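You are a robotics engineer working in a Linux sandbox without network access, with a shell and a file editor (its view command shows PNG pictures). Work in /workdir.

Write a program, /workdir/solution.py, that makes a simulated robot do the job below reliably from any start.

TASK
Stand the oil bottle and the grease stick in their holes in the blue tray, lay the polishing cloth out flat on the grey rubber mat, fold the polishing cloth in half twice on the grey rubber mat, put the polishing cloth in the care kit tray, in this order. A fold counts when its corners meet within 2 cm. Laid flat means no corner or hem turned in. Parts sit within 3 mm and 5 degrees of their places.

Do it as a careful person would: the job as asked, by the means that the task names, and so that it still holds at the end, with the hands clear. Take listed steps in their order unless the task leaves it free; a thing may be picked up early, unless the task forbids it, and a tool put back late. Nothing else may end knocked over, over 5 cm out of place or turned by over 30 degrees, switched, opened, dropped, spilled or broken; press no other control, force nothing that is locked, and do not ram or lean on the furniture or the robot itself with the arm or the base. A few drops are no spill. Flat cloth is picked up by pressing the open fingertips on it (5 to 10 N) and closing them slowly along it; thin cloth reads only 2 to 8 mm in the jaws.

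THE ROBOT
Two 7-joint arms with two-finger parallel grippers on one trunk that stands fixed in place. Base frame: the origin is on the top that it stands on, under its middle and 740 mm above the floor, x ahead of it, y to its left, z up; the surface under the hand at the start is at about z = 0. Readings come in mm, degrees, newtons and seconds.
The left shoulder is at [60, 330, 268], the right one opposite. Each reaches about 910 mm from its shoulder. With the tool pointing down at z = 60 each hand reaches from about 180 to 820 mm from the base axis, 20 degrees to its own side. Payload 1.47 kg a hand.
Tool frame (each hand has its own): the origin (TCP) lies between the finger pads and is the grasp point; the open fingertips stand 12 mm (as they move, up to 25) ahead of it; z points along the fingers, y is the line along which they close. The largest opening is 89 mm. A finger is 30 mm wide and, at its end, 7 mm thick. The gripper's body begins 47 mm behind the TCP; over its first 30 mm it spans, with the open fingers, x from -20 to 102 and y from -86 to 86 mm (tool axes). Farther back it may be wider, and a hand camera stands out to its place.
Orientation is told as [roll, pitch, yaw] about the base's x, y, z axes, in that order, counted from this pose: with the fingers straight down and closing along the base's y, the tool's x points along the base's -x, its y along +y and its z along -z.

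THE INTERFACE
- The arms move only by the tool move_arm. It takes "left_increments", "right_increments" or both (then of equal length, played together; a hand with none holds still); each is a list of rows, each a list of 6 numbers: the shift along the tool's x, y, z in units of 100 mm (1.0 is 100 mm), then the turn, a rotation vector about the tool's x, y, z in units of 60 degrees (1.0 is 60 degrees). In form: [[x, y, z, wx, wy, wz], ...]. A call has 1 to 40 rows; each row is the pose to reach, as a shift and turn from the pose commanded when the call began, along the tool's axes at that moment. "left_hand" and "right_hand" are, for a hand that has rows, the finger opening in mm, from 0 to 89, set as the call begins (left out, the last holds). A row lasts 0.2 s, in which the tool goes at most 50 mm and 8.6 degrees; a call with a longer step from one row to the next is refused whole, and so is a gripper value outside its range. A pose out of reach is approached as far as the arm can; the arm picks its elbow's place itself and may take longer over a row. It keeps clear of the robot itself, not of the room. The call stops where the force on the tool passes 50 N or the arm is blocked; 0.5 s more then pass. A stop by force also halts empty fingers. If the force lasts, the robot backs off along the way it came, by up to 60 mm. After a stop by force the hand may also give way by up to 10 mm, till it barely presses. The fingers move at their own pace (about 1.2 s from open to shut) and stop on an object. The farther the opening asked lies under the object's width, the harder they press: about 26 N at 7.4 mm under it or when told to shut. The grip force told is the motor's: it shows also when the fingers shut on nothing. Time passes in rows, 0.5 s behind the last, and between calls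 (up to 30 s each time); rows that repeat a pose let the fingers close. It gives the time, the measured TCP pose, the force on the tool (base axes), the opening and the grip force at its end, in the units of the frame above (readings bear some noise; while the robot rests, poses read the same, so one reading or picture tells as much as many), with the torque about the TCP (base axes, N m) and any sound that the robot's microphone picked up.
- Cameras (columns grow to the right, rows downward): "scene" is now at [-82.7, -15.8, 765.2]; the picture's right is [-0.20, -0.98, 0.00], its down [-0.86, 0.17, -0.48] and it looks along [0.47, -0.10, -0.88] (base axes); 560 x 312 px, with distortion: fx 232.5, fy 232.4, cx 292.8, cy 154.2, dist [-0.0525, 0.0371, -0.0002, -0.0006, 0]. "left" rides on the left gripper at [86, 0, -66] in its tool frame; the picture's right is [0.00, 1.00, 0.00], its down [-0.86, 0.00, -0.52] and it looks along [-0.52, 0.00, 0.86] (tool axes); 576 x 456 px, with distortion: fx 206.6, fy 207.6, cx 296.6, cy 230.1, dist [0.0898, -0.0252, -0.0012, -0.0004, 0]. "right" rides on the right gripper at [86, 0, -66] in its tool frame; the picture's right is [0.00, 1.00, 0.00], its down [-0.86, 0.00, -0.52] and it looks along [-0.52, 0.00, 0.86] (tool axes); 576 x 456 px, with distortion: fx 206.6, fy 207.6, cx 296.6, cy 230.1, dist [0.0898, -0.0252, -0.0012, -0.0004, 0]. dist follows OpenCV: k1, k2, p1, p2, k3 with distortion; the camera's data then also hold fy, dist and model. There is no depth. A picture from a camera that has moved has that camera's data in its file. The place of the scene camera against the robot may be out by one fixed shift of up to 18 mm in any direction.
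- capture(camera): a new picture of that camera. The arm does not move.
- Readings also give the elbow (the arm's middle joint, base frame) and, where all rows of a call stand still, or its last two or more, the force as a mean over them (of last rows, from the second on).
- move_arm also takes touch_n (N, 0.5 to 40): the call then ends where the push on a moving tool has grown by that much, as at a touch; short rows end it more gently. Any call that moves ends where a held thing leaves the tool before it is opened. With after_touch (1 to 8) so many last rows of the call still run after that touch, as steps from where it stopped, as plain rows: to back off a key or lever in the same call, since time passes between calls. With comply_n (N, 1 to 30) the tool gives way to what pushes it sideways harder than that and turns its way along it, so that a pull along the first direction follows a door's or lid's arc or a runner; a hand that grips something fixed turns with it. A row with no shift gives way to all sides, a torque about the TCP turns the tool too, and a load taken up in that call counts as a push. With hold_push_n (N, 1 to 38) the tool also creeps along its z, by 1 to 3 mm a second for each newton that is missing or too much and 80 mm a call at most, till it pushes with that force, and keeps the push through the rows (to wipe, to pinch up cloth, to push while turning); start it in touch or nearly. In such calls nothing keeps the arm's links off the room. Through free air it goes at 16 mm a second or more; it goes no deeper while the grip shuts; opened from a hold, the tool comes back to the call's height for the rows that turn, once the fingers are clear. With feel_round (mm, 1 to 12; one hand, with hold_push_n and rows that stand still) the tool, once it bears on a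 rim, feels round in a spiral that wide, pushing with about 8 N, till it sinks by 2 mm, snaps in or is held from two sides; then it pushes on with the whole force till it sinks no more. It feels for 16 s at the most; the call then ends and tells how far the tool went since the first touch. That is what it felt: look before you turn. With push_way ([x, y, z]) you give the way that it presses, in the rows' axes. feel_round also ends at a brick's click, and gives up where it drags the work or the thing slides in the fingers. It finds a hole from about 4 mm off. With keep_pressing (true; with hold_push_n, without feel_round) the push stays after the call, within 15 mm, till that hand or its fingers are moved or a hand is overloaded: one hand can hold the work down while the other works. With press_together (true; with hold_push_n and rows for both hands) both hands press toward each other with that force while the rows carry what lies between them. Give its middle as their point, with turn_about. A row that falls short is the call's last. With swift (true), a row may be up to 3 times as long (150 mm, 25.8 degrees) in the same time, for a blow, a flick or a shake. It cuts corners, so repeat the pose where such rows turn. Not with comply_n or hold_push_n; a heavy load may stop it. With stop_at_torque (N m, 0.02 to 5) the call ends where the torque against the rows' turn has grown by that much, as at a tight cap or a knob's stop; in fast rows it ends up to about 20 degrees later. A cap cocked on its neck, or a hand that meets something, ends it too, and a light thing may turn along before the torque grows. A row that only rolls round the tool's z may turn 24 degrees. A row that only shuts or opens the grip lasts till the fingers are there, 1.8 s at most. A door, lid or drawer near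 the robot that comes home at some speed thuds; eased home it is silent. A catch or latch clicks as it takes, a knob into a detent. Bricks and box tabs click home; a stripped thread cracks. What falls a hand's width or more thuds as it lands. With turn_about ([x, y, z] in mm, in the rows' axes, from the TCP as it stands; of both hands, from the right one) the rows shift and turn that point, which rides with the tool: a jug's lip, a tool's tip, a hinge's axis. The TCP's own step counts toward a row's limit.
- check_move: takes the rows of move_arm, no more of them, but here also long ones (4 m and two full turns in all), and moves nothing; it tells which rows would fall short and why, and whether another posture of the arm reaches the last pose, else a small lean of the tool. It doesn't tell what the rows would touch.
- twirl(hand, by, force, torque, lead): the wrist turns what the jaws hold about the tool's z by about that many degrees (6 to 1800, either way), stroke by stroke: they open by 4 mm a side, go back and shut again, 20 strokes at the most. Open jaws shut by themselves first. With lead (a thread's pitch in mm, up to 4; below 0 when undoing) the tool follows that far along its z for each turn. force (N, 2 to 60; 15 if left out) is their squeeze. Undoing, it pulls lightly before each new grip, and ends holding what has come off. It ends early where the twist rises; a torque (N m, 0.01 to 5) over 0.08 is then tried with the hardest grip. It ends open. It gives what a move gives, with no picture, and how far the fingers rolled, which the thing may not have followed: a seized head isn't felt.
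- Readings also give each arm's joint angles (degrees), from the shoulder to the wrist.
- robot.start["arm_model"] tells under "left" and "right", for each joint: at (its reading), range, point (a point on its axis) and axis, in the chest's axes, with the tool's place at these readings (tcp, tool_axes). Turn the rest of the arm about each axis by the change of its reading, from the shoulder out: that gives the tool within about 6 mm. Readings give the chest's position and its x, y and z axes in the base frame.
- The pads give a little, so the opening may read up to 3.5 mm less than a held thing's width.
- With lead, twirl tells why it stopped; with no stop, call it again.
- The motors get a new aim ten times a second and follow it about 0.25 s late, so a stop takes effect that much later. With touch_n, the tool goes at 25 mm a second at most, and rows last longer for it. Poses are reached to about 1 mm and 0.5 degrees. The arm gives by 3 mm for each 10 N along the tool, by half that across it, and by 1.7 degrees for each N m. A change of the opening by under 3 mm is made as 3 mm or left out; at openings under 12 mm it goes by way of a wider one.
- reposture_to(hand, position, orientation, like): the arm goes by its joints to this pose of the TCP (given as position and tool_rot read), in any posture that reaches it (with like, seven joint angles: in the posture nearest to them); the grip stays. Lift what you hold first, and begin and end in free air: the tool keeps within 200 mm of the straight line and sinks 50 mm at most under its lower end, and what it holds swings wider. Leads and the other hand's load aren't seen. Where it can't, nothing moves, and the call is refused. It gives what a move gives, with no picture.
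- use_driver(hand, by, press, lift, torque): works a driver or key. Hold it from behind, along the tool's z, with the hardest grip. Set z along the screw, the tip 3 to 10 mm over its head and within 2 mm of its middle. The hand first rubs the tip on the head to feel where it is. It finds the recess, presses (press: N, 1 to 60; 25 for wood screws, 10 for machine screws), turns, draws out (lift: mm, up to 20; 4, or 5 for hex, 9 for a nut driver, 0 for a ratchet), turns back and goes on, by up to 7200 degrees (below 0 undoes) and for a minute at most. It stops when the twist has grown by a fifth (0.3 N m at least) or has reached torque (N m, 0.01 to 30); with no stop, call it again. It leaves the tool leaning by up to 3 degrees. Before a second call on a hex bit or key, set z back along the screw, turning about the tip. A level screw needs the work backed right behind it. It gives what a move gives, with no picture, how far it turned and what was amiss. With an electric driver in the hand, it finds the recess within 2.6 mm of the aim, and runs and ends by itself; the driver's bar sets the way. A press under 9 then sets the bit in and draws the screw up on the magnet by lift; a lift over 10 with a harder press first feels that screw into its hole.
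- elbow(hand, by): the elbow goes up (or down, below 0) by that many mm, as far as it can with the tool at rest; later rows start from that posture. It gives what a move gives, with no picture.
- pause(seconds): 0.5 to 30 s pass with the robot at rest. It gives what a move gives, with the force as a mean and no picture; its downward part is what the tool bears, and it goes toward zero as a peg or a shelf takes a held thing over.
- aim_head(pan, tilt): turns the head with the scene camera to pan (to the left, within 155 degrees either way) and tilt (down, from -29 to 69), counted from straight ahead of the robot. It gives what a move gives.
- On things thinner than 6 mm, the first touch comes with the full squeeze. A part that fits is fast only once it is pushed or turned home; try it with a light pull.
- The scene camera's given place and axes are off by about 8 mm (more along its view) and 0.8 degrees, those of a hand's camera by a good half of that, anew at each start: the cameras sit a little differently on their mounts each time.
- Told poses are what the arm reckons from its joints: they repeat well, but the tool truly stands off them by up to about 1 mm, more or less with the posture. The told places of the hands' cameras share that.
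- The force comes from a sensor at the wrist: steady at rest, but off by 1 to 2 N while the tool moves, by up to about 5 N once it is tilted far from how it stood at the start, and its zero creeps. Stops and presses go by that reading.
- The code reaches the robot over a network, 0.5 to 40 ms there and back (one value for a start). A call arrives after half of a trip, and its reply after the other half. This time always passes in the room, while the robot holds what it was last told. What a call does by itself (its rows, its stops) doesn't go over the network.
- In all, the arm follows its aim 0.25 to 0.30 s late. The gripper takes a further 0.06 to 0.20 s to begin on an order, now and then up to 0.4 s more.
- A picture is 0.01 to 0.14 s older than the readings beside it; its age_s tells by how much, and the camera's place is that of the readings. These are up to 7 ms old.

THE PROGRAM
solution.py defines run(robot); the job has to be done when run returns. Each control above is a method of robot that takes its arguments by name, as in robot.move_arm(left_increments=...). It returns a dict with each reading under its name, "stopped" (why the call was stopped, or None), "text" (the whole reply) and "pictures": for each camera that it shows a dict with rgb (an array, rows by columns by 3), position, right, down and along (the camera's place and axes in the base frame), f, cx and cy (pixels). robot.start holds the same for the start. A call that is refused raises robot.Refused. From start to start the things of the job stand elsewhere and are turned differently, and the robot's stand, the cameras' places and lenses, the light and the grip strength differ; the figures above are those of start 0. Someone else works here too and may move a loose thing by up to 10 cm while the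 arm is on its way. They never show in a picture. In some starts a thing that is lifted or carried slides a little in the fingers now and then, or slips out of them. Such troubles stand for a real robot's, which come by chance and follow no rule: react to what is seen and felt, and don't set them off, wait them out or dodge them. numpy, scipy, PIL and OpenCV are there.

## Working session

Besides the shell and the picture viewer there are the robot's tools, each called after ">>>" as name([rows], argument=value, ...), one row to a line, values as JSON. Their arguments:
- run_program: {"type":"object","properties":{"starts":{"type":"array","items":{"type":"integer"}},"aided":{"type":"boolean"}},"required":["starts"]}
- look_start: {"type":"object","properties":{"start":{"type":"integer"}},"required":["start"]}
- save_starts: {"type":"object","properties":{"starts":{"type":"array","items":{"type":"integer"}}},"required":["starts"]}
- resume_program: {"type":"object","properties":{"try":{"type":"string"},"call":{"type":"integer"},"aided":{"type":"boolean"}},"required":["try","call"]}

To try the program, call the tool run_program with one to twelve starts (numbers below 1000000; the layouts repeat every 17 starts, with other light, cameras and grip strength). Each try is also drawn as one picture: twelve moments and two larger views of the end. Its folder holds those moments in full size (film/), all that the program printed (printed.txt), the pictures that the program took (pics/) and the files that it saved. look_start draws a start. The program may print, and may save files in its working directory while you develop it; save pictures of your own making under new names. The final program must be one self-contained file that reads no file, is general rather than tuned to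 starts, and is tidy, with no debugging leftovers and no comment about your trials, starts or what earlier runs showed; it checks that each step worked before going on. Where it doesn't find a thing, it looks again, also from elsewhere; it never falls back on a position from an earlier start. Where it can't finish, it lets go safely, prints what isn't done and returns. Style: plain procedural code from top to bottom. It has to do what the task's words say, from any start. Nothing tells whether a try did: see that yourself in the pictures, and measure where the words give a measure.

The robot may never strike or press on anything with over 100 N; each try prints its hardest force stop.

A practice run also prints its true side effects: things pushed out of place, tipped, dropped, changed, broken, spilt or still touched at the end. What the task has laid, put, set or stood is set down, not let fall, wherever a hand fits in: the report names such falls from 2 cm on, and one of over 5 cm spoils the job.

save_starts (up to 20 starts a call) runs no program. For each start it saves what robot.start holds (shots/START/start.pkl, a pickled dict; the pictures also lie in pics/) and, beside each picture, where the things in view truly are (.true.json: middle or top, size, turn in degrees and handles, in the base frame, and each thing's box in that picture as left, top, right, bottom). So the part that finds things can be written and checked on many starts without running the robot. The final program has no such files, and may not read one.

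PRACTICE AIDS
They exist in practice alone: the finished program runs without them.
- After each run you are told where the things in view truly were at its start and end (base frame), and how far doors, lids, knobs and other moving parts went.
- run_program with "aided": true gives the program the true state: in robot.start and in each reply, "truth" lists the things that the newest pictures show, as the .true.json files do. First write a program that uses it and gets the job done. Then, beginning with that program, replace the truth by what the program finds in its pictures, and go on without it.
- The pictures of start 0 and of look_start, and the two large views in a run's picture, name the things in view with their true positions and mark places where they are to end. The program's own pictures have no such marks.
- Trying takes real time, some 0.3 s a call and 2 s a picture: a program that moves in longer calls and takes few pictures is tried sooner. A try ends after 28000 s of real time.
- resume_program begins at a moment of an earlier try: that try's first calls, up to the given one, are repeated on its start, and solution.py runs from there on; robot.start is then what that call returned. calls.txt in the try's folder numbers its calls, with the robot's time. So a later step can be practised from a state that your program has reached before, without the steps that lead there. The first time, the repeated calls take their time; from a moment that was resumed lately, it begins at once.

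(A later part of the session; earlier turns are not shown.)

```bash
cd /workdir; cat dev/trace.py dev/hooks.py dev/res.py; cat dev/tv2.py dev/zoom.py dev/crop.py; ls runs/082_start10 | head -50
```

```text
open_trace = "find_mat find_tray held_offset find_part relay_part insert_part stow_part tip_near smooth pinch_corners close_on in_reach pinch_edge drag_out trail_out plan_relay lay_flat shake_out stretch plan_fold fold hem_ahead edge_middle flatten stow_cloth pinch_top draw_into_bay".split()

# ================= dev hooks (not part of the final program) =================
import pickle, time, inspect, sys, traceback
np.set_printoptions(precision=1, suppress=True, linewidth=220, legacy="1.25")
_print, _log = print, open("log.txt", "w")
def print(*a, **k):
    _print(*a, file=_log, flush=True, **k)
    if a and str(a[0]).startswith(("END", "CRASH", "@")): _print(*[str(x)[-600:] for x in a])
D = {"n": 0, "T": time.time(), "truth": {}}
_SKIP = {"play", "move", "stay", "_w", "_move_arm", "_capture", "capture", "travel_together", "press_and_slide", "work_pressed", "<module>", "run", "<lambda>", "<genexpr>", "<listcomp>"}
def _who(k=3):
    f, out = sys._getframe(1), []
    while f and len(out) < k:
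        if f.f_code.co_name not in _SKIP and f.f_globals is globals(): out.append(f.f_code.co_name)
        f = f.f_back
    return out
def _note(r):
    for t in r.get("truth") or []: D["truth"][t["name"] + ("" if "centre" in t or t["name"] != "care kit tray" else " bay")] = t
def _cloth():
    t = D["truth"].get("polishing cloth")
    return "" if not t else "C %s top %d open %.2f" % (str(np.array(t["own_corners"]).astype(int).tolist()).replace(" ", ""), t["top_z"], t["lies_open"])
def _parts():
    return " ".join("%s %s t%s" % (n[0], np.array(D["truth"][n]["centre"]).astype(int), D["truth"][n].get("tilt")) for n in ("rail oil bottle", "grease stick") if n in D["truth"])
def _fmt(v):
    if isinstance(v, dict): return "{" + ", ".join("%s: %s" % (k, _fmt(x)) for k, x in v.items()) + "}" if "rgb" not in v and "outline" not in v else "<>"
    if isinstance(v, (list, tuple)): return "(" + ", ".join(_fmt(x) for x in v[:10]) + ")"
    if isinstance(v, np.ndarray): return str(v) if v.size <= 8 else "<%s>" % (v.shape,)
    if isinstance(v, (float, np.floating)): return "%.2f" % v
    return str(v)
class _Robot:
    def __init__(s, r): s.r = r; s.start = r.start; s.Refused = r.Refused; _note(r.start)
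    def __getattr__(s, k): return getattr(s.r, k)
    def move_arm(s, **kw):
        r = s.r.move_arm(**kw); _note(r)
        line = "  %.1f %s" % (r["t"], "<".join(_who(2)))
        for h in HANDS:
            if h + "_increments" in kw:
                line += " | %s %s %s F%s g%.1f/%.0f" % (h[0], np.array(r[h + "_position"]), np.array(r[h + "_tool_rot"]).round().astype(int), np.array(r[h + "_contact_force"]).round().astype(int), r[h + "_finger_gap"], r[h + "_grasp_force"])
        who = _who(9)
        print(line, (r["stopped"] or "")[:90], _parts() if any("part" in w for w in who) else _cloth() if "travel" not in who else "")
        if "short" in r["text"] or "could not" in r["text"]: print("     TEXT", [l for l in r["text"].split("\n") if "short" in l or "could not" in l], r["left_joint angles"], r["right_joint angles"])
        return r
    def capture(s, camera):
        r = s.r.capture(camera=camera); _note(r); D["n"] += 1
        name = "v%03d_%s_%s" % (D["n"], camera[0], "-".join(w for w in _who(4) if w not in ("look_down", "search_pictures"))[:30])
        keep = {k: v for k, v in G.items() if k not in ("robot", "reading")}
        pickle.dump(dict(pic=r["pictures"][camera], cam=camera, truth=r.get("truth"), all=dict(D["truth"]), G=keep, reading={k: v for k, v in G["reading"].items() if k not in ("pictures", "arm_model")}), open(name + ".pkl", "wb"))
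        print("  PIC", name)
        return r
def _trace(*names):
    for name in names:
        if name not in globals(): continue
        def make(f, name):
            def _w(*a, **k):
                T = time.process_time()
                try: out = f(*a, **k)
                except RuntimeError as e:
                    print("!!", name, "raised", e); raise
                print(">>", name, _fmt(a), "->", _fmt(out), "(cpu %.1f, real %.0f)" % (time.process_time() - T, time.time() - D["T"]))
                return out
            return _w
        globals()[name] = make(globals()[name], name)
_run = run
def run(robot):
    try: _run(_Robot(robot))
    except SystemError: print("@ out of time")
    except Exception: print("CRASH", traceback.format_exc())
    print("END", _cloth(), _parts(), "real %.0f" % (time.time() - D["T"]))
_trace(*open_trace)

def resume(robot):
    """rebuild G from the saved picture nearest before this moment"""
    import glob
    t, best = robot.start["t"], None
    for folder in FOLDERS:
        for f in sorted(glob.glob("/workdir/runs/%s/v*.pkl" % folder))[::-1]:
            d = pickle.load(open(f, "rb"))
            if abs(d["reading"]["t"] - t) < 0.25 and length(np.subtract(d["reading"]["left_position"], robot.start["left_position"])) < 2 \
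               and length(np.subtract(d["reading"]["right_position"], robot.start["right_position"])) < 2:
                best = f; break
            if d["reading"]["t"] < t - 1: break
        if best: break
    print("@ resumed", best)
    D["pic"] = d["pic"]; G.update(d["G"]); G.update(robot=robot, reading=robot.start); D["truth"].update({k: v for k, v in d["all"].items() if k not in D["truth"]})
def true_corners():
    return np.array(D["truth"]["polishing cloth"]["own_corners"], float)
# tv2.py cols half cell files... -> tmp/a.png top views about the true cloth centre (x up, y left)
exec(open('/workdir/dev/load.py').read())
def view(f,half,cell,mid=None,z=4):
    d=pickle.load(open(f,'rb')); G.update(d['G']); pic=prepared(d['pic'],d['cam'])
    t=[x for x in d['truth'] or [] if x['name']=='polishing cloth']
    t=t[0] if t else d['all'].get('polishing cloth')
    if mid is None: mid=t['centre'][:2] if t and half>150 else d['reading'][d['cam']+'_position'][:2] if t else G['cloth']
    ground=grid(mid,half,cell); rc=project(pic,at(ground,z))
    im=np.stack([map_coordinates(pic['rgb'][...,k],rc,order=1) for k in (2,1,0)],-1).clip(0,255).astype(np.uint8).copy()
    for k,c in enumerate(t['own_corners'] if t else []):
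        cv2.circle(im,tuple(np.int32(np.round((np.array(c[:2])-ground[0,0])/cell))[::-1].tolist()),4,[(0,0,255),(255,0,0),(255,0,255),(0,0,0)][k],1,cv2.LINE_AA)
    im=im[::-1,::-1].copy()
    lab=f.split('/')[-2].replace('_start',':')+' '+os.path.basename(f)[1:6]+' '+os.path.basename(f)[7:-4].replace('look_at_cloth-','')[:14]
    cv2.putText(im,lab,(3,12),0,0.4,(0,0,0),3);cv2.putText(im,lab,(3,12),0,0.4,(255,255,255),1)
    return im
def sheet(ims,cols):
    while len(ims)%cols: ims.append(np.zeros_like(ims[0]))
    cv2.imwrite('/workdir/tmp/a.png',np.vstack([np.hstack(ims[k:k+cols]) for k in range(0,len(ims),cols)]))
if __name__=='__main__' and len(sys.argv)>4:
    sheet([view(f,float(sys.argv[2]),float(sys.argv[3])) for f in sys.argv[4:]],int(sys.argv[1]))
# zoom.py files (alternating left/right) -> tmp/a.png, contrast-enhanced crops round the fingertips
import sys,pickle,cv2,numpy as np
ims=[]
for f in sys.argv[1:]:
    im=pickle.load(open(f,'rb'))['pic']['rgb'][195:365,211:381,::-1]; im=cv2.resize(im,None,fx=1.5,fy=1.5,interpolation=cv2.INTER_CUBIC)
    lab=cv2.cvtColor(im,cv2.COLOR_BGR2LAB); lab[...,0]=cv2.createCLAHE(2.5,(3,3)).apply(lab[...,0]); ims.append(cv2.cvtColor(lab,cv2.COLOR_LAB2BGR))
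cv2.imwrite('/workdir/tmp/a.png',np.vstack([np.hstack(ims[0::2]),np.hstack(ims[1::2])]))
# crop.py cols scale files -> tmp/a.png : crops around the fingertips of hand pictures
import sys,pickle,cv2,numpy as np,os
cols=int(sys.argv[1]); sc=float(sys.argv[2]); ims=[]
for f in sys.argv[3:]:
    im=pickle.load(open(f,'rb'))['pic']['rgb'][110:350,160:430,::-1]; im=cv2.resize(im,None,fx=sc,fy=sc,interpolation=cv2.INTER_CUBIC)
    lab=f.split('/')[-2].replace('_start',':')+' '+os.path.basename(f)[1:6]; cv2.putText(im,lab,(3,12),0,0.45,(0,0,0),3);cv2.putText(im,lab,(3,12),0,0.45,(255,255,255),1); ims.append(im)
while len(ims)%cols: ims.append(np.zeros_like(ims[0]))
cv2.imwrite('/workdir/tmp/a.png',np.vstack([np.hstack(ims[k:k+cols]) for k in range(0,len(ims),cols)]))
calls.txt
film
film.png
log.txt
pics
printed.txt
solution.py
v001_s_survey-find_mat-worked.pkl
v002_r_find_mat-worked.pkl
v003_r_find_mat-worked.pkl
v004_r_find_mat-worked.pkl
v005_l_find_mat-worked.pkl
v006_l_find_mat-worked.pkl
v007_l_find_mat-worked.pkl
v008_s_survey-find_part-stow_part.pkl
v009_r_find_part-stow_part-worked.pkl
v010_r_take_part-relay_part-stow_part.pkl
v011_s_survey-find_tray-stow_part.pkl
v012_l_find_tray-stow_part-worked.pkl
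v013_l_take_part-insert_part-stow_par.pkl
v014_l_insert_part-stow_part-worked.pkl
v015_l_seat_part-insert_part-stow_par.pkl
v016_l_stow_part-worked.pkl
v017_l_find_tray-stow_part.pkl
v018_s_survey-find_part-stow_part.pkl
v019_r_take_part-relay_part-stow_part.pkl
v020_l_find_tray-stow_part.pkl
v021_l_take_part-insert_part-stow_par.pkl
v022_l_insert_part-stow_part-worked.pkl
v023_l_seat_part-insert_part-stow_par.pkl
v024_l_stow_part-worked.pkl
v025_s_survey-find_cloth-flatten.pkl
v026_r_look_at_cloth-find_cloth-flatt.pkl
v027_l_pinch_edge-shake_out-flatten-s.pkl
v028_r_look_at_cloth-pinch_tip-shake_.pkl
v029_r_pinch_corners-pinch_tip-shake_.pkl
v030_l_look_at_cloth-pinch_tip-shake_.pkl
v031_l_pinch_corners-pinch_tip-shake_.pkl
v032_r_look_at_cloth-pinch_tip-shake_.pkl
v033_r_pinch_corners-pinch_tip-shake_.pkl
v034_l_look_at_cloth-find_cloth-flatt.pkl
v035_r_look_at_cloth-find_cloth-lying.pkl
v036_l_hem_ahead-fold-see_to_cloth-wo.pkl
v037_r_hem_ahead-fold-see_to_cloth-wo.pkl
v038_l_peek-see_to_cloth-worked.pkl
v039_r_peek-see_to_cloth-worked.pkl
v040_l_look_at_cloth-find_cloth-lying.pkl
v041_l_hem_ahead-bare_lower_hem-fold-.pkl
v042_l_hem_ahead-bare_lower_hem-fold-.pkl
v043_r_peek-see_to_cloth-worked.pkl
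```

```bash
cd /workdir; cut -c1-230 runs/082_start10/log.txt | sed -n 1,200p | grep -v "^ *$" | tail -75
```

```text
  212.3 move_arm<close_on | r [237.3  43.6  27. ] [  5   0 -96] F[-5  0 10] g4.1/27  C [[257,15,11],[294,-56,4],[307,75,8],[480,231,35]] top 49 open 0.42
  213.3 move_arm<take_up | r [238.6  40.1  36.1] [  5   0 -96] F[0 0 0] g4.1/28  C [[264,12,8],[294,-56,4],[307,76,8],[480,231,35]] top 49 open 0.42
>> close_on ({right: ([200.1  44.8], [ 1.  -0.1], 263.85)}, {right: <>}, 8) -> None (cpu 0.1, real 406)
>> pinch_corners ({right: ([200.1  44.8], [ 1.  -0.1], 263.85)}) -> None (cpu 0.2, real 406)
  216.7 move_arm<carry_hem | l [441.5 233.2 347.2] [  0   0 137] F[0 0 0] g2.2/28 | r [253.2  50.8 347.7] [  0   0 -96] F[0 0 0] g4.1/28  C [[260,22,295],[225,42,196],[432,165,67],[469,221,323]] top 355 open 0.20
  220.5 move_arm<carry_hem | l [400.8 132.1 366.1] [   0    0 -177] F[0 0 0] g2.2/28 | r [ 399.6 -131.4  365.7] [  0   0 -50] F[0 0 0] g4.1/28  C [[425,-146,313],[382,-162,214],[444,83,86],[429,140,341]] top 374 open 0.20
  222.4 move_arm<carry_hem | l [399.4 154.5 366. ] [   0    0 -177] F[ 0 -1  0] g2.2/28 | r [ 399.5 -153.7  365.4] [  0   0 -50] F[0 1 0] g4.1/28 stopped in row 7 (right hand): the force on the tool changed by as much as was asked
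>> stretch () -> 300.04 (cpu 0.0, real 442)
  228.3 move_arm<carry_hem | l [252.7 154.   53.1] [   0    0 -177] F[0 0 0] g2.2/28 | r [ 250.1 -147.3   54.9] [  0   0 -50] F[0 0 0] g4.1/28  C [[279,-146,6],[386,-155,7],[472,108,4],[281,162,28]] top 63 open 0.62
>> trail_out (300.04) -> ([251.5   3.4], [1. 0.]) (cpu 1.1, real 470)
  230.2 move_arm<release | l [252.7 154.3  53.4] [   0    0 -177] F[0 0 0] g49.6/0  C [[279,-146,5],[386,-154,7],[472,108,4],[276,178,1]] top 63 open 0.63
  231.5 move_arm<travel | l [252.5 154.4 149.5] [   0    0 -177] F[0 0 0] g49.6/0  
  233.7 move_arm<travel | l [448.2   3.9 265.2] [   0    0 -177] F[0 0 0] g88.4/0  
  PIC v030_l_look_at_cloth-pinch_tip-shake_
  236.5 move_arm<travel | l [456.4  98.8 111.7] [  0   0 121] F[0 0 0] g54.4/0  
  PIC v031_l_pinch_corners-pinch_tip-shake_
>> tip_near (<>, [469.8 106.8], [-0.9 -0.5], 25) -> [470.5 107. ] (cpu 0.0, real 506)
  238.6 move_arm<close_on | l [457.5 100.   32.7] [  1   0 120] F[0 0 0] g54.4/0  C [[279,-146,5],[386,-154,7],[472,108,4],[276,178,1]] top 63 open 0.63
  240.4 move_arm<press_on | l [458.4 100.3  26.1] [  1   0 120] F[-3  2  9] g55.1/2  C [[279,-146,5],[386,-154,7],[472,108,4],[276,178,1]] top 63 open 0.63
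  241.3 move_arm<press_on | l [458.5 100.3  26.1] [  1   0 121] F[-2  2  9] g55.1/2  C [[279,-146,5],[386,-154,7],[472,108,4],[276,178,1]] top 63 open 0.63
  242.3 move_arm<close_on | l [452.6  95.8  28.3] [  2   0 120] F[0 1 7] g36.3/1  C [[279,-146,6],[386,-154,7],[466,105,4],[276,178,1]] top 63 open 0.63
  243.8 move_arm<close_on | l [449.1  93.4  29.1] [  3   0 121] F[2 1 7] g24.4/0  C [[279,-146,6],[386,-154,7],[457,99,4],[276,178,1]] top 63 open 0.63
  244.8 move_arm<close_on | l [444.3  90.7  28.9] [  4   0 121] F[ 0  3 10] g11.5/1  C [[279,-146,6],[386,-154,7],[447,93,4],[276,178,1]] top 63 open 0.62
  246.3 move_arm<close_on | l [440.9  87.9  28.9] [  4   0 121] F[2 2 7] g2.2/12  C [[279,-146,6],[386,-154,7],[439,88,4],[276,179,1]] top 63 open 0.61
  247.3 move_arm<take_up | l [437.2  87.7  38.6] [  5   0 121] F[0 0 0] g2.2/12  C [[279,-146,5],[386,-155,7],[435,87,14],[276,178,1]] top 63 open 0.61
>> close_on ({left: ([470.5 107. ], [-0.9 -0.5], 120.81)}, {left: <>}, 8) -> None (cpu 0.1, real 548)
>> pinch_corners ({left: ([470.5 107. ], [-0.9 -0.5], 120.81)}) -> None (cpu 0.1, real 548)
  250.1 move_arm<carry_hem | l [339.  142.4 348. ] [  0   0 121] F[0 0 0] g2.2/11 | r [173.1 -67.8 348.4] [  0   0 -50] F[0 0 0] g4.1/28  C [[197,-68,290],[213,-85,194],[339,143,323],[266,170,161]] top 356 open 0.32
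  252.8 move_arm<carry_hem | l [401.2 134.3 364.8] [  0   0 159] F[0 0 0] g2.2/12 | r [ 401.1 -133.2  365. ] [  0   0 -12] F[0 0 0] g3.7/28  C [[419,-119,306],[440,-125,208],[400,135,340],[329,110,174]] top 373 open 0.29
  255.5 move_arm<carry_hem | l [399.9 173.9 365.2] [  0   0 159] F[ 0 -3  0] g3.0/13 | r [ 400.2 -173.8  365.2] [  0   0 -12] F[0 3 0] g4.1/27 stopped in row 10 (left hand): the force on the tool changed by as much as was asked; t
>> stretch () -> 339.58 (cpu 0.0, real 584)
  261.7 move_arm<carry_hem | l [291.  134.2  54.5] [  0   0 159] F[ 0 -2  0] g2.2/12 | r [ 289.5 -207.    53.9] [  0   0 -12] F[0 2 0] g4.1/28  C [[315,-180,22],[409,-130,8],[290,135,30],[387,5,4]] top 62 open 0.35
>> trail_out (339.58) -> ([291.5 -36.6], [1. 0.]) (cpu 1.2, real 611)
  263.6 move_arm<release | r [ 289.8 -206.9   54. ] [  0   0 -12] F[0 0 0] g49.6/0  C [[305,-170,9],[408,-126,4],[290,136,30],[387,5,4]] top 43 open 0.38
  264.8 move_arm<travel | r [ 289.5 -207.2  150.2] [  0   0 -12] F[0 0 0] g49.6/0  
  269.4 move_arm<travel | r [487.3 -28.2 264.3] [   0    0 -162] F[0 0 0] g88.4/0  
  PIC v032_r_look_at_cloth-pinch_tip-shake_
  272.3 move_arm<travel | r [ 394.6 -120.8  112.8] [   0    0 -104] F[0 0 0] g53.6/0  
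  PIC v033_r_pinch_corners-pinch_tip-shake_
>> tip_near (<>, [ 409.6 -124. ], [-1.   0.2], 25) -> [ 410.4 -125.5] (cpu 0.0, real 642)
  274.4 move_arm<close_on | r [ 396.6 -121.8   32.7] [  -1    0 -104] F[ 0 -1  0] g53.6/0  C [[305,-170,8],[408,-126,4],[290,136,30],[387,5,4]] top 43 open 0.38
  276.1 move_arm<press_on | r [ 397.2 -121.5   26. ] [  -1    0 -104] F[-2 -3  9] g54.0/1  C [[305,-170,8],[408,-126,4],[290,136,30],[387,5,4]] top 43 open 0.38
  277.1 move_arm<close_on | r [ 391.6 -119.7   28.3] [  -2    0 -104] F[ 1 -2  7] g38.5/1  C [[305,-170,9],[407,-126,5],[290,135,30],[387,5,4]] top 43 open 0.38
  278.6 move_arm<close_on | r [ 385.1 -118.1   29.2] [  -2    0 -104] F[ 1 -2 10] g24.8/1  C [[305,-170,9],[394,-122,5],[290,135,30],[387,5,4]] top 43 open 0.38
  279.6 move_arm<close_on | r [ 380.2 -116.7   28.9] [  -4    0 -104] F[ 0 -3  9] g11.8/0  C [[305,-170,8],[383,-119,5],[290,136,30],[387,5,4]] top 43 open 0.37
  280.6 move_arm<close_on | r [ 376.2 -115.2   29.1] [  -4    0 -104] F[ 2 -3  9] g3.0/8  C [[306,-170,8],[375,-116,10],[290,135,30],[387,5,4]] top 43 open 0.37
  281.5 move_arm<take_up | r [ 373.1 -115.8   38.6] [  -4    0 -104] F[0 0 0] g3.0/7  C [[305,-169,7],[372,-116,19],[290,135,30],[387,5,4]] top 43 open 0.37
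>> close_on ({right: ([ 410.4 -125.5], [-1.   0.2], 255.94)}, {right: <>}, 8) -> None (cpu 0.1, real 668)
>> pinch_corners ({right: ([ 410.4 -125.5], [-1.   0.2], 255.94)}) -> None (cpu 0.1, real 668)
  284.3 move_arm<carry_hem | l [190.9  87.7 347.5] [  0   0 159] F[0 0 0] g2.2/12 | r [ 261.8 -136.1  348.7] [   0    0 -104] F[0 0 0] g3.0/7  C [[282,-214,62],[262,-136,329],[190,88,323],[141,70,41]] top 342 open 0.21
  286.9 move_arm<carry_hem | l [400.2 117.4 365. ] [  0   0 142] F[0 0 0] g2.2/11 | r [ 400.4 -117.   364.1] [   0    0 -122] F[0 0 0] g3.0/7  C [[364,-190,76],[400,-118,345],[400,118,340],[354,123,58]] top 357 open 0.20
  289.2 move_arm<carry_hem | l [400.7 150.4 366.1] [  0   0 142] F[ 0 -2  0] g2.2/12 | r [ 399.6 -149.4  364.6] [   0    0 -122] F[0 2 0] g2.2/6 stopped in row 9 (right hand): the force on the tool changed by as much as was asked;
>> stretch () -> 291.71 (cpu 0.0, real 692)
  290.0 move_arm<carry_hem | l [400.  140.7 364.5] [  0   0 142] F[0 0 0] g2.2/12 | r [ 399.8 -139.9  365.3] [   0    0 -122] F[0 0 0] g2.2/6  C [[353,-145,33],[400,-140,346],[400,141,340],[355,166,55]] top 359 open 0.15
  290.9 move_arm<square_hands | l [400.1 140.5 364.6] [  0   0 135] F[0 0 0] g2.2/11 | r [ 399.8 -139.5  365. ] [   0    0 -135] F[0 0 0] g2.2/6  C [[349,-143,34],[399,-140,346],[400,141,340],[357,164,55]] top 359 open 0.15
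  292.1 move_arm<carry_hem | l [400.  140.2 364.5] [  0   0 135] F[0 0 0] g2.2/12 | r [ 400.7 -140.6  365.1] [   0    0 -135] F[0 0 0] g2.2/6  C [[352,-145,33],[400,-141,346],[400,141,340],[356,164,56]] top 358 open 0.15
  293.5 move_arm<carry_hem | l [400.2 149.4 365.5] [  0   0 135] F[ 0 -2  0] g2.2/12 | r [ 399.9 -148.9  364.8] [   0    0 -135] F[0 2 0] g2.2/6 stopped in row 4 (right hand): the force on the tool changed by as much as was asked;
>> stretch () -> 290.27 (cpu 0.0, real 704)
  297.1 move_arm<carry_hem | l [208.3 -74.1 348.6] [  0   0 180] F[0 0 0] g2.2/11 | r [ 414.5 -280.2  349.9] [  0   0 -90] F[-1  0  0] g2.2/7  C [[390,-308,17],[415,-280,331],[207,-74,324],[181,-72,38]] top 344 open 0.13
  301.4 move_arm<carry_hem | l [471.6 188.8  54.3] [   0    0 -180] F[0 0 0] g2.2/12 | r [675.  -16.7  52.7] [  0   0 -90] F[0 0 0] g2.2/6  C [[475,-244,9],[675,-17,34],[470,189,30],[243,-6,15]] top 46 open 0.96
  303.4 move_arm<release | l [471.5 188.8  54.3] [   0    0 -180] F[0 0 0] g44.8/0 | r [674.7 -16.5  52.9] [  0   0 -90] F[0 0 0] g45.5/0  C [[475,-244,9],[703,-8,4],[475,219,4],[243,-6,15]] top 15 open 0.98
  304.2 move_arm<travel | l [471.1 188.9  80.1] [   0    0 -180] F[0 0 0] g44.8/0  
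  305.1 move_arm<travel | r [675.3 -16.9  80.4] [  0   0 -90] F[0 0 1] g45.5/0  
  306.3 move_arm<travel | l [471.7 185.8  82.3] [   0    0 -180] F[0 0 0] g39.6/0 | r [671.1 -16.7  82.2] [  0   0 -90] F[0 0 0] g39.6/0  
  308.1 move_arm<smooth | l [471.2 185.5  37.2] [   0    0 -180] F[0 0 0] g39.6/0 | r [671.6 -16.8  37.8] [  0   0 -90] F[0 0 0] g39.6/0  C [[475,-244,9],[703,-8,4],[476,220,4],[243,-6,15]] top 15 open 0.98
  309.9 move_arm<press_on | l [471.4 184.8  28.8] [   0    0 -180] F[-3  2  8] g40.0/1 | r [672.6 -16.7  28.8] [  0   0 -90] F[-4 -3  9] g40.3/3  C [[475,-244,9],[708,-7,4],[477,222,4],[243,-6,15]] top 15 open 0.98
  310.8 move_arm<press_on | l [471.4 184.6  28.7] [   0    0 -180] F[-4  2 10] g40.3/2 | r [672.6 -16.7  28.8] [  0   0 -90] F[-4 -2  9] g40.3/2  C [[475,-244,9],[708,-7,4],[477,222,4],[243,-6,15]] top 15 open 0.98
  311.8 move_arm<press_on | l [471.4 184.8  28.8] [  0   0 180] F[-4  1  8] g40.0/2 | r [673.1 -17.   29. ] [  0   0 -90] F[-2 -3  9] g40.3/2  C [[475,-244,9],[708,-7,4],[478,222,4],[243,-6,15]] top 15 open 0.98
  313.3 move_arm<smooth | l [472.1 189.2  27.1] [  0   0 180] F[-1 -2  7] g52.5/0 | r [680.  -16.6  27. ] [  0   0 -90] F[-1 -1  7] g50.0/0  C [[476,-243,9],[713,-6,3],[478,226,4],[244,-7,15]] top 15 open 1.00
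  314.3 move_arm<smooth | l [472.  194.6  24.5] [  0   0 180] F[-2 -2  8] g64.4/2 | r [683.9 -16.2  24.2] [ -1   0 -90] F[-2 -1  8] g64.8/4  C [[476,-243,9],[711,-7,4],[478,230,3],[244,-7,15]] top 15 open 1.00
  315.3 move_arm<smooth | l [472.2 200.4  21.1] [  0   0 180] F[-2 -2  8] g75.5/4 | r [688.7 -16.2  21.3] [ -1   0 -90] F[-2 -1  8] g75.1/2  C [[476,-243,9],[711,-7,4],[477,229,4],[244,-7,15]] top 15 open 1.00
  316.2 move_arm<smooth | l [470.7 202.2  77.6] [   0    0 -180] F[0 0 0] g74.4/0 | r [688.2 -17.   75.1] [ -1   0 -90] F[0 0 0] g74.0/0  C [[476,-243,9],[711,-7,4],[478,230,4],[244,-7,15]] top 15 open 1.00
>> smooth ({left: ([471.7 229.4], [ 0. -1.], 180.00), right: ([715.4 -16.7], [-1. -0.], -90.00)}) -> None (cpu 0.1, real 763)
>> lay_flat (-1.00, 290.27) -> None (cpu 0.2, real 763)
# shaken t316 C [[476,-243,9],[711,-7,4],[478,230,4],[244,-7,15]] top 15 open 1.00
```

```bash
cd /workdir; for s in 0 1 2 6 7 9; do echo == $s; awk '/^# FLAT sides/{exit} {print}' runs/082_start$s/log.txt | grep -E "move_arm<(release|smooth)|^>> smooth|FLAT\?" | tail -9 | sed -E 's/\| [lr] \[[^]]*\] \[[^]]*\] F\[[^]]*\] g[0-9./]*//g' | cut -c1-210 | awk 'NR==1||NR>4'; done
```

```text
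== 0
  398.1 move_arm<smooth   C [[486,246,4],[741,33,4],[524,-225,4],[285,4,20]] top 20 open 0.98
  409.9 move_arm<smooth   C [[486,247,3],[741,33,4],[524,-225,4],[285,4,20]] top 20 open 0.98
  411.2 move_arm<smooth   C [[486,246,4],[741,33,4],[524,-225,4],[285,4,20]] top 20 open 0.98
  412.2 move_arm<smooth   C [[486,246,4],[741,33,4],[524,-225,4],[285,4,20]] top 20 open 0.98
>> smooth ({left: ([486.4 247.9], [ 0.1 -1. ], 7.77)}) -> None (cpu 0.1, real 954)
# FLAT? (1.00, [338.7 334.6 332.1 319.8], [9.2 5.2 5.  7.7], 0.37) t416 C [[486,246,4],[741,33,4],[524,-225,4],[285,4,20]] top 20 open 0.98
== 1
  495.4 move_arm<release    C [[641,-3,39],[429,224,4],[193,0,15],[426,-224,13]] top 39 open 0.97
  508.4 move_arm<smooth    C [[665,-4,4],[429,224,4],[194,0,15],[427,-232,9]] top 15 open 0.98
  509.4 move_arm<smooth    C [[665,-4,4],[429,224,4],[194,0,15],[427,-232,9]] top 15 open 0.98
>> smooth ({left: ([660.3   5.5], [-1. -0.], 90.10), right: ([ 419.3 -238.6], [0. 1.], -180.10)}) -> None (cpu 0.1, real 1408)
# FLAT? (1.02, [336.6 330.8 333.3 332.8], [ 7.2  5.3  5.7 14.3], -8.27) t516 C [[665,-4,4],[429,224,4],[194,0,15],[427,-232,9]] top 15 open 0.98
# FLAT? (1.02, [336.6 330.8 333.3 332.8], [ 7.2  5.3  5.7 14.3], -8.27) t516 C [[665,-4,4],[429,224,4],[194,0,15],[427,-232,9]] top 15 open 0.98
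== 2
>> smooth ({left: ([424.8 246.2], [ 0. -1.], 180.80), right: ([177.8  -2.5], [1. 0.], -269.30)}) -> None (cpu 0.1, real 1245)
  502.4 move_arm<smooth   C [[442,-222,14],[665,21,4],[418,247,14],[192,-2,3]] top 14 open 1.00
  503.4 move_arm<smooth   C [[442,-222,14],[665,21,4],[418,247,14],[195,-2,4]] top 14 open 1.00
  504.4 move_arm<smooth   C [[442,-222,14],[665,21,4],[418,247,14],[195,-2,4]] top 14 open 1.00
>> smooth ({right: ([191.4  -3.1], [1.  0.1], 274.40)}) -> None (cpu 0.1, real 1285)
# FLAT? (1.02, [338.5 333.1 335.  339.9], [14.4  5.2  9.4  5.2], -7.45) t512 C [[442,-222,14],[665,21,4],[418,247,14],[195,-2,4]] top 14 open 1.00
== 6
>> smooth ({left: ([494.7 245.7], [ 0. -1.], 180.30), right: ([249.8  -0.3], [1. 0.], -269.50)}) -> None (cpu 0.1, real 871)
  379.4 move_arm<smooth   C [[493,-227,12],[253,5,3],[479,246,5],[718,12,9]] top 20 open 0.98
  380.4 move_arm<smooth   C [[493,-227,12],[256,4,4],[479,246,5],[718,12,9]] top 20 open 0.98
  381.3 move_arm<smooth   C [[493,-227,12],[256,4,4],[479,246,5],[718,12,9]] top 20 open 0.98
>> smooth ({left: ([255.8   2.9], [1. 0.], 91.91)}) -> None (cpu 0.1, real 906)
# FLAT? (1.00, [336.2 334.  333.4 328. ], [10.5  5.9  7.4 10.4], -8.77) t385 C [[493,-227,12],[256,4,4],[479,246,5],[718,12,9]] top 20 open 0.98
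== 7
  341.2 move_arm<release    C [[485,-240,7],[725,-7,4],[493,218,28],[270,2,4]] top 28 open 0.97
  352.8 move_arm<smooth    C [[485,-240,7],[725,-7,4],[495,227,13],[256,9,4]] top 17 open 0.98
  353.7 move_arm<smooth    C [[485,-240,7],[725,-7,4],[494,228,14],[256,9,4]] top 15 open 0.98
>> smooth ({left: ([494.2 244.2], [-0. -1.], 179.50), right: ([250.3   1.6], [ 1. -0.], -270.70)}) -> None (cpu 0.1, real 897)
# FLAT? (1.02, [335.9 339.3 333.8 332.9], [13.   3.2  7.2  8.5], -10.52) t362 C [[485,-240,7],[725,-7,4],[494,228,14],[256,9,4]] top 15 open 0.98
# FLAT? (1.02, [335.9 339.3 333.8 332.9], [13.   3.2  7.2  8.5], -10.52) t362 C [[485,-240,7],[725,-7,4],[494,228,14],[256,9,4]] top 15 open 0.98
== 9
  711.5 move_arm<release    C [[473,210,4],[239,-12,4],[468,-253,9],[693,-13,16]] top 17 open 1.00
  722.3 move_arm<smooth    C [[475,221,4],[239,-13,4],[469,-251,10],[699,-14,12]] top 13 open 1.00
  723.3 move_arm<smooth    C [[475,222,4],[239,-13,4],[469,-251,10],[699,-14,12]] top 13 open 1.00
>> smooth ({left: ([458.6 218.8], [ 0.5 -0.9], 26.90), right: ([710.  -12.2], [-1.  0.], -270.80)}) -> None (cpu 0.1, real 1859)
# FLAT? (1.03, [337.3 333.  335.6 335.8], [ 5.7  4.   7.7 10.5], -6.18) t731 C [[475,222,4],[239,-13,4],[469,-251,10],[699,-14,12]] top 13 open 1.00
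# FLAT? (1.03, [337.3 333.  335.6 335.8], [ 5.7  4.   7.7 10.5], -6.18) t731 C [[475,222,4],[239,-13,4],[469,-251,10],[699,-14,12]] top 13 open 1.00
```

```bash
cd /workdir; for s in 1 2 7 9; do echo == $s; awk '/^# FLAT sides/{exit} {print}' runs/082_start$s/log.txt | tac | awk '{print} /move_arm<release/{getline; print; exit}' | tac | grep -E "move_arm<(release|smooth|press_on|carry)|^>> smooth" | head -11 | sed -E 's/move_arm<//; s/ +/ /g; s/ top.*//' | cut -c1-230; done
```

```text
== 1
 493.4 carry_hem | l [619.8 5.5 50.5] [ 0 0 90] F[0 0 0] g2.1/28 | r [ 419.5 -198. 53. ] [ 0 0 180] F[-1 0 -1] g2.7/3 C [[619,4,55],[429,224,4],[193,0,15],[420,-199,38]]
 495.4 release | l [620.1 5.7 51.2] [ 0 0 90] F[0 0 1] g45.1/0 | r [ 419.9 -197.4 52.7] [ 0 0 180] F[ 0 0 -1] g44.3/0 C [[641,-3,39],[429,224,4],[193,0,15],[426,-224,13]]
 500.0 smooth | l [616.2 5.9 37. ] [ 0 0 90] F[0 0 1] g39.9/0 | r [ 419.9 -194.7 37.8] [ 0 0 180] F[0 0 0] g39.7/0 C [[659,-5,4],[429,224,4],[193,0,15],[426,-223,13]]
 502.3 press_on | l [618.4 5.6 28.4] [ 0 0 90] F[-1 2 8] g40.3/0 | r [ 419.9 -194.6 28.3] [ 0 0 180] F[-5 -1 10] g39.9/1 C [[661,-5,4],[429,224,4],[193,0,15],[426,-227,3]]
 503.8 press_on | l [619.1 5.5 28.8] [ 0 0 90] F[0 1 8] g38.4/1 | r [ 419.8 -194.4 28.3] [ 0 0 180] F[-5 -1 10] g39.9/1 C [[661,-5,4],[429,224,4],[194,0,15],[426,-227,3]]
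 505.3 smooth | l [624.3 5.5 26.6] [ 0 0 90] F[-2 2 8] g50.4/1 | r [ 420.3 -199.6 26.6] [ 0 0 180] F[-3 1 6] g52.5/1 C [[663,-5,4],[429,224,4],[194,0,15],[426,-232,3]]
 506.9 smooth | l [630.1 5.2 24.3] [ 0 0 90] F[-1 1 8] g64.5/2 | r [ 420.9 -204.9 23.7] [ -1 0 180] F[-3 2 8] g64.5/2 C [[666,-4,3],[429,224,4],[194,0,15],[427,-232,9]]
 508.4 smooth | l [634.4 4.8 20.7] [ 1 0 90] F[-1 1 7] g74.3/2 | r [ 420.7 -209.4 21.2] [ -1 0 -180] F[-2 3 8] g74.8/4 C [[665,-4,4],[429,224,4],[194,0,15],[427,-232,9]]
 509.4 smooth | l [633.2 5.6 75.5] [ 1 0 90] F[0 0 0] g73.5/0 | r [ 419.7 -211.1 76. ] [ 0 0 180] F[ 0 0 -1] g73.5/0 C [[665,-4,4],[429,224,4],[194,0,15],[427,-232,9]]
>> smooth ({left: ([660.3 5.5], [-1. -0.], 90.10), right: ([ 419.3 -238.6], [0. 1.], -180.10)}) -> None (cpu 0.1, real 1408)
== 2
 462.6 carry_hem | l [425.4 205.7 51. ] [ 0 0 -179] F[-1 1 0] g2.5/9 | r [218.2 -2. 51.2] [ 0 0 91] F[0 0 0] g2.5/5 C [[442,-222,14],[665,21,4],[437,207,40],[218,-2,27]]
 464.6 release | l [425.3 205.8 50.8] [ 0 0 -179] F[-1 1 0] g44.3/0 | r [218.1 -2. 51.1] [ 0 0 91] F[0 0 0] g44.3/0 C [[442,-222,14],[665,21,4],[420,238,13],[205,-3,4]]
 469.1 smooth | l [425.3 202.5 37.9] [ 0 0 -179] F[-1 1 0] g39.7/0 | r [221. -2.2 37.1] [ 0 0 91] F[ 0 0 -1] g39.7/0 C [[442,-222,14],[665,21,4],[420,239,12],[205,-3,4]]
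 470.9 press_on | l [425.3 202.3 28.6] [ 0 0 -179] F[-6 2 10] g40.0/1 | r [223.1 -1.9 27.5] [-1 0 90] F[ 1 -4 9] g40.3/2 C [[442,-222,14],[665,21,4],[418,240,4],[205,-3,4]]
 471.8 press_on | l [425.3 202. 28.6] [ 0 0 -179] F[-5 2 10] g40.0/1 | r [222.6 -1.8 27.5] [-1 0 91] F[ 0 -4 9] g40.0/1 C [[442,-222,14],[665,21,4],[418,240,4],[205,-3,4]]
 472.8 press_on | l [425.3 202.1 28.6] [ 0 0 -179] F[-4 2 8] g40.0/1 | r [222.6 -1.8 27.5] [-1 0 90] F[ 0 -4 11] g40.3/1 C [[442,-222,14],[665,21,4],[418,240,4],[205,-3,4]]
 473.8 smooth | l [425.8 206.9 26.7] [ 0 0 -180] F[-4 -1 6] g52.4/0 | r [216.3 -1.6 25.7] [-1 0 91] F[ 1 -2 6] g52.7/1 C [[442,-222,14],[665,21,4],[418,245,4],[205,-3,4]]
 474.8 smooth | l [425.5 212.2 24.4] [ 0 0 -180] F[-3 -1 9] g64.8/3 | r [211.5 -1.2 23.4] [-2 0 90] F[ 3 -2 7] g65.1/2 C [[442,-222,14],[665,21,4],[418,249,3],[205,-3,4]]
 476.3 smooth | l [425.6 217.9 21. ] [ 1 0 -180] F[-3 -1 7] g74.7/3 | r [205.7 -1. 20.8] [-2 0 91] F[ 2 -1 6] g75.3/2 C [[442,-222,14],[665,21,4],[418,247,14],[205,-3,4]]
 477.3 smooth | l [424.9 219.1 77.9] [ 0 0 -179] F[-1 1 -1] g73.5/0 | r [204.5 -1.5 78.5] [-1 0 91] F[0 0 0] g74.1/0 C [[442,-222,14],[665,21,4],[418,247,14],[205,-3,4]]
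>> smooth ({left: ([424.8 246.2], [ 0. -1.], 180.80), right: ([177.8 -2.5], [1. 0.], -269.30)}) -> None (cpu 0.1, real 1245)
== 7
 339.2 carry_hem | l [493.8 203.7 51.6] [ 0 0 180] F[0 0 0] g1.5/28 | r [290.8 1.1 51.6] [ 0 0 89] F[0 0 0] g2.9/7 C [[485,-240,7],[725,-7,4],[492,203,31],[291,3,30]]
 341.2 release | l [494.1 203.7 51.8] [ 0 0 180] F[0 0 0] g44.9/0 | r [290.9 0.8 51.4] [ 0 0 89] F[0 0 0] g44.9/0 C [[485,-240,7],[725,-7,4],[493,218,28],[270,2,4]]
 345.7 smooth | l [493.8 199.4 37.3] [ 0 0 180] F[0 0 0] g39.6/0 | r [294.9 0.4 37.6] [ 0 0 89] F[ 1 -1 3] g39.6/0 C [[485,-240,7],[725,-7,4],[492,218,17],[270,2,3]]
 347.4 press_on | l [494.1 198.3 28. ] [ 0 0 179] F[-3 0 8] g40.5/2 | r [294.5 0.8 27.5] [ 0 0 89] F[-2 -5 13] g40.5/2 C [[485,-240,7],[725,-7,4],[487,210,16],[262,9,3]]
 348.4 press_on | l [494.1 198. 27.8] [ 0 0 179] F[-4 0 10] g40.7/2 | r [294.5 0.8 27.7] [ 0 0 89] F[-2 -3 9] g40.0/1 C [[485,-240,7],[725,-7,4],[487,209,15],[262,9,4]]
 349.4 press_on | l [494.2 198.4 27.8] [ 1 0 179] F[-3 1 8] g40.5/1 | r [294.5 0.8 27.7] [ 0 0 89] F[-2 -3 9] g40.0/0 C [[485,-240,7],[725,-7,4],[487,209,16],[262,9,4]]
 350.9 smooth | l [494.8 204. 26.5] [ 1 0 179] F[-1 -1 6] g50.4/0 | r [290.2 1.8 26. ] [ 0 0 89] F[ 2 -1 7] g52.4/1 C [[484,-240,7],[725,-7,4],[495,226,13],[254,10,3]]
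 351.8 smooth | l [494.4 209.8 23.3] [ 1 0 179] F[-3 -2 8] g64.5/2 | r [284.2 1.9 22.7] [ 0 0 89] F[ 1 -1 7] g65.1/2 C [[485,-240,7],[725,-7,4],[495,227,13],[256,9,4]]
 352.8 smooth | l [494.8 214. 20.6] [ 2 0 179] F[-1 -2 6] g74.4/2 | r [279.7 1.9 20.2] [-1 0 89] F[ 2 -1 7] g74.8/3 C [[485,-240,7],[725,-7,4],[495,227,13],[256,9,4]]
 353.7 smooth | l [493.8 215.4 77. ] [ 1 0 179] F[ 0 -1 0] g73.7/0 | r [277.3 0.9 76.2] [ 0 0 90] F[0 0 0] g73.9/0 C [[485,-240,7],[725,-7,4],[494,228,14],[256,9,4]]
>> smooth ({left: ([494.2 244.2], [-0. -1.], 179.50), right: ([250.3 1.6], [ 1. -0.], -270.70)}) -> None (cpu 0.1, real 897)
== 9
 709.5 carry_hem | l [477. 182.6 53.2] [ 0 0 27] F[0 0 0] g2.3/11 | r [669.6 -11.6 50.7] [ 0 0 89] F[ 0 0 -1] g2.3/9 C [[472,180,28],[239,-12,4],[468,-253,9],[669,-12,49]]
 711.5 release | l [477. 182.6 53.2] [ 0 0 27] F[0 0 0] g45.2/0 | r [670.4 -11.8 51. ] [ 0 0 89] F[0 0 0] g44.5/0 C [[473,210,4],[239,-12,4],[468,-253,9],[693,-13,16]]
 716.0 smooth | l [478.4 179.6 37.8] [ 0 0 27] F[0 0 0] g40.3/0 | r [665.3 -11.9 36.9] [ 0 0 89] F[0 0 0] g40.3/0 C [[475,212,4],[239,-12,4],[468,-253,9],[693,-12,9]]
 718.7 press_on | l [479.5 179.2 29.2] [ 0 0 27] F[-2 2 11] g32.0/5 | r [667.5 -10.9 28.2] [ 0 0 89] F[ 0 -1 8] g40.0/1 C [[480,211,4],[239,-12,4],[469,-251,10],[688,-10,3]]
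 720.2 smooth | l [477.8 183.3 26.7] [ 0 0 27] F[-1 -1 9] g49.7/1 | r [672.8 -11. 26.6] [ 0 0 89] F[-1 0 8] g51.5/1 C [[476,219,4],[239,-12,4],[469,-251,10],[698,-11,4]]
 721.3 smooth | l [474.6 188.5 23.9] [ 0 0 27] F[ 0 -1 7] g64.5/2 | r [677.8 -11.2 23.2] [ 0 0 89] F[-2 -2 9] g64.7/2 C [[474,223,3],[239,-13,4],[469,-251,10],[699,-14,12]]
 722.3 smooth | l [472.5 192.3 20.5] [ 0 0 27] F[-1 -3 7] g75.1/2 | r [682.6 -11.5 20.2] [ 0 0 89] F[-3 -1 8] g75.1/3 C [[475,221,4],[239,-13,4],[469,-251,10],[699,-14,12]]
 723.3 smooth | l [470.4 193.7 76.6] [ 0 0 27] F[ 0 0 -1] g74.4/0 | r [682.4 -11.7 73.9] [ 0 0 89] F[0 0 0] g73.6/0 C [[475,222,4],[239,-13,4],[469,-251,10],[699,-14,12]]
>> smooth ({left: ([458.6 218.8], [ 0.5 -0.9], 26.90), right: ([710. -12.2], [-1. 0.], -270.80)}) -> None (cpu 0.1, real 1859)
```

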